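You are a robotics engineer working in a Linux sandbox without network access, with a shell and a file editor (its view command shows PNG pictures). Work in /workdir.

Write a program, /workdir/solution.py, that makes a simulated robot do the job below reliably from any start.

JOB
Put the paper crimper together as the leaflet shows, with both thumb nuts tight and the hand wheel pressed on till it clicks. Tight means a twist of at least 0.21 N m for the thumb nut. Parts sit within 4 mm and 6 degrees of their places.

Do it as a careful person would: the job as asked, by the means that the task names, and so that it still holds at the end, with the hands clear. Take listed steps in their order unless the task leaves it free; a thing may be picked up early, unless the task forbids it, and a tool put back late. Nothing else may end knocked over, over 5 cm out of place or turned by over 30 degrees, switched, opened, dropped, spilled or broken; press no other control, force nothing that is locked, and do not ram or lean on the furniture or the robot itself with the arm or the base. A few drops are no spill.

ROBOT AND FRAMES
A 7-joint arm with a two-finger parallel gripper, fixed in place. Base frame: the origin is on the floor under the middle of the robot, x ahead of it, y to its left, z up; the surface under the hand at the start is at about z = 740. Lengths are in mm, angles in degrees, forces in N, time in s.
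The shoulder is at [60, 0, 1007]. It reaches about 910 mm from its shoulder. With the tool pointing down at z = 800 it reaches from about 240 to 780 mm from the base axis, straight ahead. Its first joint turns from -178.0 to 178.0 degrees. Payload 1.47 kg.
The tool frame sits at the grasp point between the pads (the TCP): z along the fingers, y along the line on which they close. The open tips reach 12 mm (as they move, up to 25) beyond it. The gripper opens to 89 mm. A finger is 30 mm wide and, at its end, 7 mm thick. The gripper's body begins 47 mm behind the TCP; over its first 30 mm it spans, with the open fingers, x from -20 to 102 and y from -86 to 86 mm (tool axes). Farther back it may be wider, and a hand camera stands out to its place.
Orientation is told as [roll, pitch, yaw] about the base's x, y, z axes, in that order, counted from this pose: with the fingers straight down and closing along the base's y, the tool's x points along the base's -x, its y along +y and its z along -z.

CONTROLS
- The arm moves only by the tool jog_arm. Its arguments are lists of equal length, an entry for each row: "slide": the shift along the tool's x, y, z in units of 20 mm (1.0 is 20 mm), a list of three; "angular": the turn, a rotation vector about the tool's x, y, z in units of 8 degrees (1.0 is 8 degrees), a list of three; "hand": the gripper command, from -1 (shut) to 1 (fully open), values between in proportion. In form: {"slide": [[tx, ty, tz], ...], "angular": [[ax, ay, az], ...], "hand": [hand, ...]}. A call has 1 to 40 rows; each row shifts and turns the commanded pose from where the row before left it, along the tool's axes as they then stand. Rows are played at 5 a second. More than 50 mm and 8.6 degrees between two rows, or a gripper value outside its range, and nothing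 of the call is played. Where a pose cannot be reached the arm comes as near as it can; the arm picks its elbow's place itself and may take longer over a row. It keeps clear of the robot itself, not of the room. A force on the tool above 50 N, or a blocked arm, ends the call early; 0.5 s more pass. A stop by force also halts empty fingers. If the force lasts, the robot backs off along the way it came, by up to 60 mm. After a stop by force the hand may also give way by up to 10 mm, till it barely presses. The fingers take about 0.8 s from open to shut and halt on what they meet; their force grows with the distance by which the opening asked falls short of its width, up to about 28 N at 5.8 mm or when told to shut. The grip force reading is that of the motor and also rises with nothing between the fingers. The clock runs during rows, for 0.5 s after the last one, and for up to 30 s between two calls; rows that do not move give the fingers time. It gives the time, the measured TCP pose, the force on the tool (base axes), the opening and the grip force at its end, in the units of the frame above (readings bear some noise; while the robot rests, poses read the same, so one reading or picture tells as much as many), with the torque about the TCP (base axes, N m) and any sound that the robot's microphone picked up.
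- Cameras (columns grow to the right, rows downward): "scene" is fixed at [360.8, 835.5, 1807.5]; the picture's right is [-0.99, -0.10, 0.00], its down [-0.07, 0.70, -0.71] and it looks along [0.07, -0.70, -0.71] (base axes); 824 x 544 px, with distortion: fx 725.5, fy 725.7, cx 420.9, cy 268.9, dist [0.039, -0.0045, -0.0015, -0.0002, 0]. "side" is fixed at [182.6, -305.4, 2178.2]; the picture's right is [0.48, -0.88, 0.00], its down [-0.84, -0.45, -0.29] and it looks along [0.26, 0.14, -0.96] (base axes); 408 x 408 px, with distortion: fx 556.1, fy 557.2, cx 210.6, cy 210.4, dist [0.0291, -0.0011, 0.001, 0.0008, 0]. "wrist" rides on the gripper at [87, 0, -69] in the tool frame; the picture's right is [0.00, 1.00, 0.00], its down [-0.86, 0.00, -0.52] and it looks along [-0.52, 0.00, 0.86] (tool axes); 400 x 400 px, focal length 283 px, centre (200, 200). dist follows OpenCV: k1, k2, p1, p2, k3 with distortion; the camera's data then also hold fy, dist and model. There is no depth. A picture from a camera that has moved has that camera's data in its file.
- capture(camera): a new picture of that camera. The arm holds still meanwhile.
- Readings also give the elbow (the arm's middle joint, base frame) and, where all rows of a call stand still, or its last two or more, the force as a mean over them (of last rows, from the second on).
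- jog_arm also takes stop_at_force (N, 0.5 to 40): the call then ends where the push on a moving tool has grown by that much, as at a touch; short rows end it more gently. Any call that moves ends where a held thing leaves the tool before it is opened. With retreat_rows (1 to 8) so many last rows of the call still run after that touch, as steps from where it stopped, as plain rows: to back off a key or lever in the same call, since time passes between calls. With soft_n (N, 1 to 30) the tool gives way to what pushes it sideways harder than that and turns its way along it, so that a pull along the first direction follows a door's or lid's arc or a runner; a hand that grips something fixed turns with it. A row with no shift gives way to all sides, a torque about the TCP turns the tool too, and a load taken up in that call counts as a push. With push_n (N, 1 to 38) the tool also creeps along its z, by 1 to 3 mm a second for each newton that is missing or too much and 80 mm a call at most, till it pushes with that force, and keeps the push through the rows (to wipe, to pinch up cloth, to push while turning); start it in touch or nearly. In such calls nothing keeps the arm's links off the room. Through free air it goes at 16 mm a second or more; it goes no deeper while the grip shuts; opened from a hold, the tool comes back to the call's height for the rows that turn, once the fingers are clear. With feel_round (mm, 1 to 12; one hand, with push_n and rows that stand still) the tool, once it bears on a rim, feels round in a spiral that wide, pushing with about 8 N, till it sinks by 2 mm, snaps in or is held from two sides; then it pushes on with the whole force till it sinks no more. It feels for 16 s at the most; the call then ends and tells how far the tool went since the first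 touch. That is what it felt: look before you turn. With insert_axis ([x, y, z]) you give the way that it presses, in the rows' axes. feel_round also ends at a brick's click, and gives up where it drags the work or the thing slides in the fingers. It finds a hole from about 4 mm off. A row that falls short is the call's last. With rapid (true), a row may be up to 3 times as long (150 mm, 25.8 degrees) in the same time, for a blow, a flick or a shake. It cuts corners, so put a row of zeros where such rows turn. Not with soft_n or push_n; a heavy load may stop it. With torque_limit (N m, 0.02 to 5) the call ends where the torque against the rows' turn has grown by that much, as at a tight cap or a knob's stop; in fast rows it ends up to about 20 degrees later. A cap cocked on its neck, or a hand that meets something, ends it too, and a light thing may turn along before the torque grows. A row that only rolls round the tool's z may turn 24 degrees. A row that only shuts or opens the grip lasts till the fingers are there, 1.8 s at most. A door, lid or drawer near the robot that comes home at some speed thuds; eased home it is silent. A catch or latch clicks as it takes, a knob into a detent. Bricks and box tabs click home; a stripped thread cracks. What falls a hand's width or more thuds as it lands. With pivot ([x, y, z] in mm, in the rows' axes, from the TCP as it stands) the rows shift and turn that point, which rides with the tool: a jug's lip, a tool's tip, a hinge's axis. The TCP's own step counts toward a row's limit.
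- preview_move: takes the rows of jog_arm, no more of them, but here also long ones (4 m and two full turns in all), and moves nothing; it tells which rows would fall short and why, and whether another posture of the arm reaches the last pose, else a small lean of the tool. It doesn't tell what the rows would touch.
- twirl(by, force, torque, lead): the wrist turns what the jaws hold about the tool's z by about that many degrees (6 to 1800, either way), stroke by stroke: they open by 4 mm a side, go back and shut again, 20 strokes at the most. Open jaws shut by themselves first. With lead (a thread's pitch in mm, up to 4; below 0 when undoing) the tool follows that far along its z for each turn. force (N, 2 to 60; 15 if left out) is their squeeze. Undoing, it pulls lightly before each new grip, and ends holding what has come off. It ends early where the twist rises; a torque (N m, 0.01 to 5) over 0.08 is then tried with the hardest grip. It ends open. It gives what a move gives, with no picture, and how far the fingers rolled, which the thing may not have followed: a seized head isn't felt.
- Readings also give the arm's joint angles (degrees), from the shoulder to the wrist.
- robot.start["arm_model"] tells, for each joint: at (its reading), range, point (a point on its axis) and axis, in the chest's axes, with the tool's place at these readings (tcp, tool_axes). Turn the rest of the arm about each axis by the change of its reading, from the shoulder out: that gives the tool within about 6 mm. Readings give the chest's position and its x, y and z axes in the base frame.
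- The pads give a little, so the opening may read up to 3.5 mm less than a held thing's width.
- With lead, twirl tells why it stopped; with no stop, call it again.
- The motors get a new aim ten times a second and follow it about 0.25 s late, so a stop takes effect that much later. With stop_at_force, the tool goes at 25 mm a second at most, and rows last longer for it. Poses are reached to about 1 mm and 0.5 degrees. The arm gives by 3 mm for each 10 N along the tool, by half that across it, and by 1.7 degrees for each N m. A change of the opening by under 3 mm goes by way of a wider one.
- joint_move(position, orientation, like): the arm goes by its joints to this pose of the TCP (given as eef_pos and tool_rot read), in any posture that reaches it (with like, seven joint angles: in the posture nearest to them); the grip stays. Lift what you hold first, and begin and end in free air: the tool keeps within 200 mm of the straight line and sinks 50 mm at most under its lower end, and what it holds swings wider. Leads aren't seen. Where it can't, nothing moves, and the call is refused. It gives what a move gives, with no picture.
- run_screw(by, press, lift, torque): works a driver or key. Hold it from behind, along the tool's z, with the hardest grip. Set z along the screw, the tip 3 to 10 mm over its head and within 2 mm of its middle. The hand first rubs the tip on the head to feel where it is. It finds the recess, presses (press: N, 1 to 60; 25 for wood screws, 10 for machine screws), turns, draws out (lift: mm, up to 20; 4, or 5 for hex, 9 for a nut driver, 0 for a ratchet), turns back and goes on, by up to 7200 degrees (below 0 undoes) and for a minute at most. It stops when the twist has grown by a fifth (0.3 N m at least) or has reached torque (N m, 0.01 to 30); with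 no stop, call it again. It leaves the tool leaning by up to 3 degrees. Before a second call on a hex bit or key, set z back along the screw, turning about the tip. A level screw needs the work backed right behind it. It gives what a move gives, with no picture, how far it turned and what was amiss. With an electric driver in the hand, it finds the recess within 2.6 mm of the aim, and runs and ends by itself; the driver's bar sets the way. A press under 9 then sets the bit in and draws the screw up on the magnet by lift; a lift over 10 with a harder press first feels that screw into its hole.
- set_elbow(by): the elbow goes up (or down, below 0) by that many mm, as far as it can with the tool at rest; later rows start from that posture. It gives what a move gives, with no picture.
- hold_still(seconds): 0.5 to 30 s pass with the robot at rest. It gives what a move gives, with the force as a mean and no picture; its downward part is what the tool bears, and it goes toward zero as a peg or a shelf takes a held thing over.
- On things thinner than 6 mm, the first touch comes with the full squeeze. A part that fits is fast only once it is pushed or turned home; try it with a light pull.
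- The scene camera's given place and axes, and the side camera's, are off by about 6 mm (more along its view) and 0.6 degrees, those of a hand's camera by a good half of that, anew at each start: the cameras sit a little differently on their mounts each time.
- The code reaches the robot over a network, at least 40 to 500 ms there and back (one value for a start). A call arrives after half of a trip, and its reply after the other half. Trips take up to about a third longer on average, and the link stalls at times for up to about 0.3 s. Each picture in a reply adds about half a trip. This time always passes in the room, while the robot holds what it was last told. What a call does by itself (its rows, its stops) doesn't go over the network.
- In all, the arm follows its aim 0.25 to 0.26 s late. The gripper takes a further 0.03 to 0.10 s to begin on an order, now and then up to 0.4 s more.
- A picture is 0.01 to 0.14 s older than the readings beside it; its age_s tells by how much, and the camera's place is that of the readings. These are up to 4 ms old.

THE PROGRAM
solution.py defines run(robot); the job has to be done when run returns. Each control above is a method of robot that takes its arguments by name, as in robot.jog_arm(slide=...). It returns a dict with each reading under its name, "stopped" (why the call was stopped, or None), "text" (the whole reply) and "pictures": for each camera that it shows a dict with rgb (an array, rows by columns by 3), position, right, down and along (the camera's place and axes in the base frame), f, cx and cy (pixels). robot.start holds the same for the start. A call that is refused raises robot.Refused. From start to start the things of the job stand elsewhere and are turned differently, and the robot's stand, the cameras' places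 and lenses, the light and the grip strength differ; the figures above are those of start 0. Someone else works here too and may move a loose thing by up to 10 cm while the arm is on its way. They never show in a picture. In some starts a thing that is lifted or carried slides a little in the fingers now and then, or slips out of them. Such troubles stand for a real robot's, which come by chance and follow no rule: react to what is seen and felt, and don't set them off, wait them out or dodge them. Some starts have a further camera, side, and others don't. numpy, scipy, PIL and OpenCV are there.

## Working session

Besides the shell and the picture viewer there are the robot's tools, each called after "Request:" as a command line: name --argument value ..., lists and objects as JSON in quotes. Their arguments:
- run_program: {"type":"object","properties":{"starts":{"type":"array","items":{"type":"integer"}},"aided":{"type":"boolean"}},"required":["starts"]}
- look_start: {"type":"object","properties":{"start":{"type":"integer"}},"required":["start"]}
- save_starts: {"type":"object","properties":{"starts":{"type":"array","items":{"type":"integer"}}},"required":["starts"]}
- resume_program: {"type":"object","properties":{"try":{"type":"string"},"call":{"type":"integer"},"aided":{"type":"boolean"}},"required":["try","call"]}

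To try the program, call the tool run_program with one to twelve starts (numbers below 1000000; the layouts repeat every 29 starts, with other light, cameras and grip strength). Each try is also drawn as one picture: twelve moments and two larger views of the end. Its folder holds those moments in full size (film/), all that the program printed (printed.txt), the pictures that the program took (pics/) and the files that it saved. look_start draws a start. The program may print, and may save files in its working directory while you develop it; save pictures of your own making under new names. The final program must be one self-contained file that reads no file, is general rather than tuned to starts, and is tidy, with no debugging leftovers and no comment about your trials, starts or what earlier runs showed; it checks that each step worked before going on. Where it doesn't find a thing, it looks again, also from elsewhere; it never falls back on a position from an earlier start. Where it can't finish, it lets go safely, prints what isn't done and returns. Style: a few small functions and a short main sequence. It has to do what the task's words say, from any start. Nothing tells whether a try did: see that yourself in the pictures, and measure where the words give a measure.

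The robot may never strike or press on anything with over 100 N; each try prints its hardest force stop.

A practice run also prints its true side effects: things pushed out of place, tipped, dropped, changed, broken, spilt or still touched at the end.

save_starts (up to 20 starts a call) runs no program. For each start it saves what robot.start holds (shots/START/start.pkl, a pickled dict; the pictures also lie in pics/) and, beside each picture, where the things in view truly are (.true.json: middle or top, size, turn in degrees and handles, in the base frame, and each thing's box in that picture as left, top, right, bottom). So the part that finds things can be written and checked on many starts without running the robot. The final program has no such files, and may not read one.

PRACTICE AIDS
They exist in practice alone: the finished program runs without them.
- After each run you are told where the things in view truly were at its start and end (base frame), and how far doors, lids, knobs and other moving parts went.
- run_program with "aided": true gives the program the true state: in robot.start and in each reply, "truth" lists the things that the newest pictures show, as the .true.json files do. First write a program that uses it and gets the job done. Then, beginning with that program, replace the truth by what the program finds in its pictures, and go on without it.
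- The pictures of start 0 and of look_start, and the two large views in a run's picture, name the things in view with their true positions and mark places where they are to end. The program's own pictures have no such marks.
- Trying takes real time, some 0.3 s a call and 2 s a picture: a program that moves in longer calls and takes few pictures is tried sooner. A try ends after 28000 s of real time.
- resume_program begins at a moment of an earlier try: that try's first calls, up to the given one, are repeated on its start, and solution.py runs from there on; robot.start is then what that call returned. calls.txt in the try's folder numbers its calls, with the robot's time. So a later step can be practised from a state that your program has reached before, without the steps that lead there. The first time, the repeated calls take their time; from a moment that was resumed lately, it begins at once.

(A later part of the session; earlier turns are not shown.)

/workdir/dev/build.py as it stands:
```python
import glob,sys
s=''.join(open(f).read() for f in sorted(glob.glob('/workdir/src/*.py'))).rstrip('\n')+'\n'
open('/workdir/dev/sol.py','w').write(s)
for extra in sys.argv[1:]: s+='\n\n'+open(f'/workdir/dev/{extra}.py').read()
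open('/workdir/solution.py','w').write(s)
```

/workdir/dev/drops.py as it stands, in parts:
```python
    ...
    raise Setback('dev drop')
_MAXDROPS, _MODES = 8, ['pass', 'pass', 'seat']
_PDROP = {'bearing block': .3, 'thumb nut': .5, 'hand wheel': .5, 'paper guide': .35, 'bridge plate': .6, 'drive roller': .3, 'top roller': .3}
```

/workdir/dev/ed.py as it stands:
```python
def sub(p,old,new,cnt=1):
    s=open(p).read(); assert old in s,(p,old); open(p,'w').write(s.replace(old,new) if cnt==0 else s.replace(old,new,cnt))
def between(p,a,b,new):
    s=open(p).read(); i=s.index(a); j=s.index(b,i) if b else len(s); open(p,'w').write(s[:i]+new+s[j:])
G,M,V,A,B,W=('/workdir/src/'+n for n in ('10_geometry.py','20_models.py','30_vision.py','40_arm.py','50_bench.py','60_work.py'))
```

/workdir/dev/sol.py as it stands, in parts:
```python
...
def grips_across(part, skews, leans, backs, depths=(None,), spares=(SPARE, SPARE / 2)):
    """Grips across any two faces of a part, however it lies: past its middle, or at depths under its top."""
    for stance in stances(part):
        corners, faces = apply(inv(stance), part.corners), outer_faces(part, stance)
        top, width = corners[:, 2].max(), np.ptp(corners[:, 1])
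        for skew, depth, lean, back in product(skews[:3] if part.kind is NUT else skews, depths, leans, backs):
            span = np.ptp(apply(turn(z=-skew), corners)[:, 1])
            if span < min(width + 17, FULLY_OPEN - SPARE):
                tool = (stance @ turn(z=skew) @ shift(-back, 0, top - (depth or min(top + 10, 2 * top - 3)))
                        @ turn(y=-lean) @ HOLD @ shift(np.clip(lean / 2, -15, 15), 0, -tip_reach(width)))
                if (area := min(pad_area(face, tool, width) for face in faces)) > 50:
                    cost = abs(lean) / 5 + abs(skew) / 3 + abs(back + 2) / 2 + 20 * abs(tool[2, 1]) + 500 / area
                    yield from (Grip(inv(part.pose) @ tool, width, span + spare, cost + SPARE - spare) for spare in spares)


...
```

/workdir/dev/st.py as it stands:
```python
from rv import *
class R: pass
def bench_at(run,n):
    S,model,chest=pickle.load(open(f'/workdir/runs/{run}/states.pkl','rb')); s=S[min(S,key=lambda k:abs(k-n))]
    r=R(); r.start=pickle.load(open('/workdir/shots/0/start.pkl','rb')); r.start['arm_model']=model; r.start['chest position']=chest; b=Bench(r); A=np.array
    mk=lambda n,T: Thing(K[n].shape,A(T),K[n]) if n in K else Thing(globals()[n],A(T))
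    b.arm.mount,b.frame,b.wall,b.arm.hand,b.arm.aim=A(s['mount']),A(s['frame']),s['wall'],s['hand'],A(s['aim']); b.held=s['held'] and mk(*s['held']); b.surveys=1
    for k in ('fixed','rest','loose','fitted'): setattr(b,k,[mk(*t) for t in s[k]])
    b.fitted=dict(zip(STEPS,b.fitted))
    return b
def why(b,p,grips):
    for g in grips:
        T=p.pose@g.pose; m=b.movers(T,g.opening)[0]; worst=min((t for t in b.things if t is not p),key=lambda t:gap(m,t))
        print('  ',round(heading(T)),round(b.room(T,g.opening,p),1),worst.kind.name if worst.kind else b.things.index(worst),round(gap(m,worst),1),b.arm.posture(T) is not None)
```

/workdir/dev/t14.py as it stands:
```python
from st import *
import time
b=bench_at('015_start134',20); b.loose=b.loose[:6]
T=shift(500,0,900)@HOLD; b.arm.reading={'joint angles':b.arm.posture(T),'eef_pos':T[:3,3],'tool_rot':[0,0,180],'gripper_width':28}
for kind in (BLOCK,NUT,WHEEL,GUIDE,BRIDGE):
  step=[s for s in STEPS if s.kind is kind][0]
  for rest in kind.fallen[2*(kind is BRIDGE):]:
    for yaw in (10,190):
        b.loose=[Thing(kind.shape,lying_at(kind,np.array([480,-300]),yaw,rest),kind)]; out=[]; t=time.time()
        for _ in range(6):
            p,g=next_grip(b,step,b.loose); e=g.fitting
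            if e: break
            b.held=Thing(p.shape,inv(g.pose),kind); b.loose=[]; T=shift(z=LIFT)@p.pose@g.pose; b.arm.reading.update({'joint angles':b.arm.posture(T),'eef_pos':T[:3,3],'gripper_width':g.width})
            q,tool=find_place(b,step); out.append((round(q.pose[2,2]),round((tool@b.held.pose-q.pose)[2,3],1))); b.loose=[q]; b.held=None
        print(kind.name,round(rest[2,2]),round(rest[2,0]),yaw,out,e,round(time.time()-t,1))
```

```bash
cd /workdir/dev && python - <<'E'
from ed import *
sub(W,"for face in faces)) > 50:","for face in faces)) > 30:")
sub('drops.py',"_MAXDROPS, _MODES = 8, ['pass', 'pass', 'seat']","_MAXDROPS, _MODES = 6, ['pass', 'pass', 'seat', 'tilt', 'tilt']")
E
python build.py harness drops; timeout 500 python t14.py | tail -14; cp -r ../src ../v/src_019
```

```text
thumb nut -1 0 10 [(0, 8.1), (1, 10.8)] True 0.3
thumb nut -1 0 190 [(0, 8.1), (1, 10.8)] True 0.2
hand wheel 0 -1 10 [(1, 3.8)] True 0.2
hand wheel 0 -1 190 [(1, 3.8)] True 0.1
paper guide 0 0 10 [(1, 10.4)] True 0.2
paper guide 0 0 190 [(1, 10.4)] True 0.1
paper guide 0 -1 10 [(0, 0.0), (1, 10.3)] True 0.8
paper guide 0 -1 190 [(1, 10.3)] True 0.1
paper guide -1 0 10 [(0, 0.0), (1, 10.3)] True 0.2
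paper guide -1 0 190 [(0, 0.0), (1, 10.3)] True 0.2
bridge plate 0 -1 10 [(1, 11.4)] True 0.1
bridge plate 0 -1 190 [(1, 11.4)] True 0.1
bridge plate -1 0 10 [(0, 8.5), (1, 11.4)] True 0.7
bridge plate -1 0 190 [(0, 8.5), (1, 11.4)] True 0.6
```

```bash
cd /workdir && ls && wc -l src/*.py solution.py && cat dev/drops.py && cat dev/build.py
```

```text
dev
pics
runs
shots
solution.py
src
start0
stats.py
v
   190 src/10_geometry.py
   117 src/20_models.py
   358 src/30_vision.py
   122 src/40_arm.py
   220 src/50_bench.py
   401 src/60_work.py
  1539 solution.py
  2947 total
# ======== dev: opens the fingers at random moments of carrying, to test the recovery
_rng, _DROPS, _PLAN = np.random.default_rng(), [0], [None]
_lift0, _take0 = lift, take
def take(bench, part, grip):
    _PLAN[0] = grip.fitting; return _take0(bench, part, grip)
def lift(bench):
    r = _lift0(bench); part = bench.held
    if _PLAN[0] and _DROPS[0] < _MAXDROPS and _rng.random() < _PDROP.get(part.kind.name, .3):
        _DROPS[0] += 1
        mode = _rng.choice(_MODES if part.kind is not BRIDGE else ['tilt', 'tilt', 'pass']); arm = bench.arm; T = arm.tool
        if mode == 'tilt':
            try:
                xy = bench.free_spots(bench.held)[_rng.integers(8)]; lean = _rng.uniform(35, 65); d = _rng.normal(size=2)
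                if part.kind in (DRIVE, ROLLER): lean = 5
                G = shift(*xy, TABLE + _rng.uniform(105, 125)) @ turn(z=np.degrees(np.arctan2(xy[1], xy[0] - 60))) @ turn(y=-lean) @ HOLD @ turn(z=_rng.choice([0, 0, 50, -50, 90]))
                bench.travel(G)
            except Setback: pass
            _drop(bench, np.zeros(3), mode)
        else:
            step = steps_left(bench)[0]
            seats = [bench.frame @ step.seat @ turn(z=yaw) for yaw in range(0, 360, step.kind.symmetry)]
            seat = min(seats, key=lambda seat: abs(heading(seat @ inv(bench.held.pose))))
            G = shift(z=128 - step.seat[2, 3]) @ seat @ inv(bench.held.pose)
            way = np.r_[(G - T)[:2, 3], 0]; u = way / norm(way)
            short = 0 if mode == 'seat' else _rng.uniform(20, 110)
            bench.travel(pose(-u * short) @ G)
            _drop(bench, u * (0 if mode == 'seat' else _rng.uniform(3, 18)), mode)
    return r
def _drop(bench, v, mode):
    arm = bench.arm; row = list(arm.tool[:3, :3].T @ v / 20); h = min(1, 2 * (arm.opening + 10) / FULLY_OPEN - 1); name = bench.held.kind.name
    arm.reading = arm.robot.jog_arm(slide=[row] * 3 + [[0, 0, 0]] * 3, angular=[[0, 0, 0]] * 6, hand=[-1, h, h, h, h, h]); arm.aim = arm.tool
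    log(f'   @{_N[0]} DROPPED {mode} {name} at {apply(inv(bench.frame), arm.tool[:3, 3]).round()}')
    raise Setback('dev drop')
_MAXDROPS, _MODES = 6, ['pass', 'pass', 'seat', 'tilt', 'tilt']
_PDROP = {'bearing block': .3, 'thumb nut': .5, 'hand wheel': .5, 'paper guide': .35, 'bridge plate': .6, 'drive roller': .3, 'top roller': .3}
import glob,sys
s=''.join(open(f).read() for f in sorted(glob.glob('/workdir/src/*.py'))).rstrip('\n')+'\n'
open('/workdir/dev/sol.py','w').write(s)
for extra in sys.argv[1:]: s+='\n\n'+open(f'/workdir/dev/{extra}.py').read()
open('/workdir/solution.py','w').write(s)
```

```bash
cd /workdir && cat src/10_geometry.py src/20_models.py
```

```text
"""Puts the paper crimper together, step by step as its leaflet shows.

Things are found by fitting their outlines to pictures of the hand camera.
A pose is a 4 x 4 matrix in the base frame; lengths are in mm, angles in degrees.
"""
from contextlib import suppress
from dataclasses import dataclass
from functools import cache, cached_property, partial
from itertools import combinations, pairwise, product

import cv2
import numpy as np
from scipy.spatial import ConvexHull
from scipy.spatial.transform import Rotation

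inv, norm = np.linalg.inv, np.linalg.norm

TABLE = 740


class Setback(Exception):
    """Something went amiss that another attempt may mend."""


class Unfinished(Exception):
    """The job cannot be carried on."""


# ---------------------------------------------------------------- poses

def pose(position=(0, 0, 0), rotation=np.eye(3)):
    T = np.eye(4)
    T[:3, :3], T[:3, 3] = rotation, position
    return T


def shift(x=0, y=0, z=0):
    return pose((x, y, z))


def turn(x=0, y=0, z=0):
    return pose(rotation=Rotation.from_rotvec([x, y, z], degrees=True).as_matrix())


def twist(v):
    return shift(*v[:3]) @ turn(*v[3:])


def untwist(T):
    return np.r_[T[:3, 3], Rotation.from_matrix(T[:3, :3]).as_rotvec(degrees=True)]


def apply(T, points):
    return np.asarray(points, float) @ T[:3, :3].T + T[:3, 3]


def heading(T):
    return np.degrees(np.arctan2(T[1, 0], T[0, 0]))


# ---------------------------------------------------------------- shapes

def box(x0, x1, y0, y1, z0, z1):
    return np.array(list(product((x0, x1), (y0, y1), (z0, z1))), float)


def prism(outline, start, end, axis):
    return np.array([np.insert(np.array(p, float), axis, t) for t in (start, end) for p in outline])


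def polygon(radius, corners, centre=(0, 0)):
    a = (np.arange(corners) + .5) * 2 * np.pi / corners
    return centre + radius * np.c_[np.cos(a), np.sin(a)]


def edge_samples(solid, spacing):
    """Rows of point, tangent and the two face normals along the edges of a convex solid."""
    hull = ConvexHull(solid)
    for face, side in product(range(len(hull.simplices)), range(3)):
        other = hull.neighbors[face, side]
        a, b = hull.equations[face, :3], hull.equations[other, :3]
        if other > face and a @ b < .9999:
            p, q = solid[np.delete(hull.simplices[face], side)]
            count = max(1, round(norm(q - p) / spacing))
            for t in (np.arange(count) + .5) / count:
                yield p + t * (q - p), (q - p) / norm(q - p), a, b


def ring_samples(centre, radius, normal):
    """The same rows round the mouth of a hole in a face."""
    normal = np.array(normal, float)
    for c, s in polygon(1, 16):
        out = c * np.roll(normal, 1) + s * np.roll(normal, 2)
        yield centre + radius * out, np.cross(normal, out), normal, normal


class Shape:
    """A union of convex solids; with a spacing, it also knows the edges that pictures show."""

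    def __init__(self, solids, colour=None, spacing=None, holes=()):
        self.solids, self.colour = solids, colour
        self.corners = np.vstack(solids)
        self.low, self.high = self.corners.min(0), self.corners.max(0)
        self.middle = (self.low + self.high) / 2
        self.faces = [np.unique(ConvexHull(s).equations.round(5), axis=0) for s in solids]
        if spacing:
            self.add_edges(spacing, holes)
            grid = np.array(list(product(*np.linspace(self.low, self.high, 9)[1:-1].T)))
            self.core = grid[self.distance(grid) < 0]

    def add_edges(self, spacing, holes):
        edges = np.array([row for s in self.solids for row in edge_samples(s, spacing)])
        point, tangent, a, b = edges.transpose(1, 0, 2)
        solid = sum((self.distance(point + .1 * (c * a + s * np.cross(tangent, a))) < 0) * 1
                    for c, s in polygon(1, 16))
        sharp = (a * b).sum(1) < .8
        real = np.where(sharp, (solid != 8) & (solid < 15), solid < 10)
        rings = np.array([row for hole in holes for row in ring_samples(*hole)]).reshape(-1, 4, 3)
        self.edges = np.vstack([edges[real], rings])
        self.sharp = np.r_[sharp[real], np.ones(len(rings), bool)]

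    @cached_property
    def skeleton(self):
        """The corners, and points along the edges."""
        spacing = max(5, norm(self.high - self.low) / 60)
        return np.vstack([self.corners, *(row[0] for s in self.solids for row in edge_samples(s, spacing))])

    def distance(self, points):
        """A lower bound of each point's distance from the shape, below 0 inside."""
        return np.min([(points @ f[:, :3].T + f[:, 3]).max(1) for f in self.faces], axis=0)

    def hides(self, points, eye, margin=-.05):
        """Which of the points the shape, grown by the margin, hides from the eye."""
        hidden = np.zeros(len(points), bool)
        for f in self.faces:
            rate = (eye - points) @ f[:, :3].T + 1e-9
            cross = (margin - points @ f[:, :3].T - f[:, 3]) / rate
            hidden |= np.where(rate > 0, cross, 1).min(1) > np.where(rate < 0, cross, 0).max(1) + 3e-4
        return hidden

    def seen_from(self, eye):
        """Points and tangents of the edges that the eye sees, and which of them are outline."""
        point, tangent, a, b = self.edges.transpose(1, 0, 2)
        front_a, front_b = (((eye - point) * n).sum(1) > 0 for n in (a, b))
        seen = np.flatnonzero(np.where(self.sharp, front_a | front_b, front_a ^ front_b))
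        seen = seen[~self.hides(point[seen], eye)]
        return point[seen], tangent[seen], (front_a ^ front_b)[seen]


@dataclass(eq=False)
class Thing:
    shape: Shape
    pose: np.ndarray
    kind: object = None
    score: float = 0

    @property
    def middle(self):
        return apply(self.pose, self.shape.middle)

    @property
    def corners(self):
        return apply(self.pose, self.shape.corners)

    @property
    def height(self):
        """Of its lowest point over the table."""
        return self.corners[:, 2].min() - TABLE

    @property
    def upright(self):
        return self.pose[2, 2] > .997

    def distance(self, points):
        return self.shape.distance(apply(inv(self.pose), points))


def gap(a, b, enough=30):
    """About the distance between two things, as long as it is less than enough."""
    least = enough
    for one, other in ((a, b), (b, a)):
        low, high, T = one.shape.low - enough, one.shape.high + enough, inv(one.pose) @ other.pose
        corners = apply(T, other.shape.corners)
        if (corners.min(0) > high).any() or (corners.max(0) < low).any():
            return enough
        points = apply(T, other.shape.skeleton)
        least = one.shape.distance(points[((points > low) & (points < high)).all(1)]).min(initial=least)
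    return least


# ---------------------------------------------------------------- the kit
# A part's origin is under its middle, and the fingers close along its y.
# The frame's origin is on the table; the paper runs along its x, the rollers lie along its y.

SIDES = (1, -1)
UP = (0, 0, 1)
STUDS = [(-21, 50), (21, -50)]


def frame_shape():
    solids, screws = [box(-69.7, 69.7, -74.6, 74.6, 0, 10.2)], []
    for s, t in product(SIDES, SIDES):
        post = [(t * 10.2, 10.2), (t * 29.8, 10.2), (t * 29.8, 86.9), (t * 12, 86.9), (t * 10.2, 84.5)]
        solids += [prism(post, s * 44.3, s * 55.8, 1), prism(polygon(2.8, 12, (s * 43, t * 13)), 44, 52.6, 2)]
        screws.append(((t * 59, s * 65, 12.2), 3.7, UP))
    for s, stud in zip(SIDES, STUDS):
        solids += [box(-10.2, 10.2, s * 44.3, s * 55.8, 10.2, 18), box(s * 35.3, s * 50.7, -20.6, 20.6, 10.2, 44),
                   prism(polygon(3, 12, stud), 86.9, 107, 2)]
    return Shape(solids, "green", 3, screws)


def block_shape():
    solids = [box(-4.4, 4.4, -9.1, 9.1, 0, 18.5)]
    for s in SIDES:
        solids.append(prism([(s * 4.4, 0), (s * 9.4, 0), (s * 9.4, 28), (s * 6.5, 28), (s * 4.4, 24.7)], -9.1, 9.1, 1))
        solids += [box(s * 9.4, s * 13.95, t * 6.8, t * 9.1, 0, 28) for t in SIDES]
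    return Shape(solids, "brass", 1.3)


def roller_shape(colour, long_end):
    body, shaft = polygon(13.9, 24, (0, 14)), polygon(4, 16, (0, 14))
    return Shape([prism(body, -39, 39, 0), prism(shaft, -long_end, 61.5, 0)], colour, 2)


def guide_shape():
    lips = [box(-22, 22, s * 24.3, s * 27.8, 0, 16) for s in SIDES]
    return Shape([box(-22, 22, -24.3, 24.3, 0, 8.1)] + lips, "grey", 2, [((0, s * 13, 8.1), 3.4, UP) for s in SIDES])


def bridge_shape():
    tabs = [box(s * 45, s * 55, -8.8, 8.8, 0, 12) for s in SIDES]
    holes = [((y, -x, 20), 3.35, UP) for x, y in STUDS]
    return Shape([box(-60, 60, -29.1, 29.1, 12, 20)] + tabs, "green", 2.5, holes)


def nut_shape():
    disc, boss = prism(polygon(13.8, 12), 5, 15.2, 2), prism(polygon(7.5, 12), 0, 5, 2)
    return Shape([disc, boss], "black", 2, [((0, 0, 15.2), 3.4, UP), ((0, 0, 0), 3.4, (0, 0, -1))])


def wheel_shape():
    """Its hole is in the face toward -x."""
    return Shape([prism(polygon(19.1, 8, (0, 18)), -12.4, 12.4, 0)], "red", 1.5)


UPRIGHT, ON_SIDE, ON_END, UPSIDE_DOWN = turn(), turn(x=90), turn(y=90), turn(x=180)
RESTS = [UPRIGHT, ON_SIDE, inv(ON_SIDE), ON_END, inv(ON_END), UPSIDE_DOWN]


@dataclass(eq=False)
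class Kind:
    name: str
    shape: Shape
    count: int
    symmetry: int           # it looks the same when turned by this much about its z
    width: float            # between the pads
    tip: float              # height of the finger tips over its underside, when held
    raised: float = 0       # height of its underside over the table, as it is laid out
    fallen: tuple = ON_SIDE, ON_END, UPSIDE_DOWN    # the other ways in which it can lie


BLOCK = Kind("bearing block", block_shape(), 4, 180, 18, 14)
DRIVE = Kind("drive roller", roller_shape("red", 82), 1, 360, 27, 6, raised=7, fallen=(UPRIGHT,))
ROLLER = Kind("top roller", roller_shape("cream", 61.5), 1, 180, 27, 6, raised=7, fallen=(UPRIGHT,))
GUIDE = Kind("paper guide", guide_shape(), 2, 180, 56, 2.5)
BRIDGE = Kind("bridge plate", bridge_shape(), 1, 180, 58, 8, fallen=(turn(x=30.6), ON_SIDE, ON_END, UPSIDE_DOWN))
NUT = Kind("thumb nut", nut_shape(), 2, 30, 27, 2.5, fallen=(ON_SIDE, UPSIDE_DOWN))
WHEEL = Kind("hand wheel", wheel_shape(), 1, 180, 36, 7, fallen=(ON_END,))
KINDS = [DRIVE, ROLLER, BRIDGE, WHEEL, BLOCK, NUT, GUIDE]

FRAME = frame_shape()
SHAFT_END = Shape([prism(polygon(4, 16, (0, 14)), -82, -65, 0)], spacing=1)
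LEAFLET = Shape([prism([(2, 0), (0, 4), (146, 266), (200, 0)], -210, 210, 1)], spacing=8)
ROLLER_REST = Shape([box(-58, 58, -48, 48, 0, 5)] + [box(s * 42, s * 54, -52, 52, 0, 24) for s in SIDES], "brass")
WALL = Shape([box(0, 1200, -100, 0, 0, 900)])


# ---------------------------------------------------------------- the hand

FULLY_OPEN = 88.9
FINGERS_DOWN = turn(y=180)
CAMERA_MOUNT = pose((86.8, 0, -69), Rotation.from_euler("xz", [-31.15, 90], degrees=True).as_matrix())


def tip_reach(opening):
    """How far the finger tips stand beyond the TCP; they swing on links 55 mm long."""
    return np.sqrt(55 ** 2 - (opening / 2 - 9) ** 2) - 30


@cache
def finger_shape(opening):
    y, z = opening / 2, tip_reach(opening)
    return Shape([part for s in SIDES for part in (box(-15, 15, s * y, s * (y + 7), z - 37, z),
                                                   box(-8, 8, s * (y + 7), s * (y + 12), z - 40, z - 14),
                                                   box(-17, 17, s * (y + 3), s * (y + 20), z - 56, z - 37),
                                                   box(-17, 17, s * (y + 3), s * (y + 40), z - 72, z - 50))])


@cache
def hand_shape(opening):
    y = max(opening / 2 + 42, 60)
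    body = [box(-20, 20, -y, y, -77, -47), box(-38, 38, -55, 55, -150, -77), box(-68, -38, -30, 30, -135, -77),
            prism(polygon(46, 12), -290, -150, 2)]
    camera = [box(68, 104, -18, 18, -88, -47), box(38, 80, -9, 9, -135, -80)]
    return Shape(finger_shape(opening).solids + body + camera)
```

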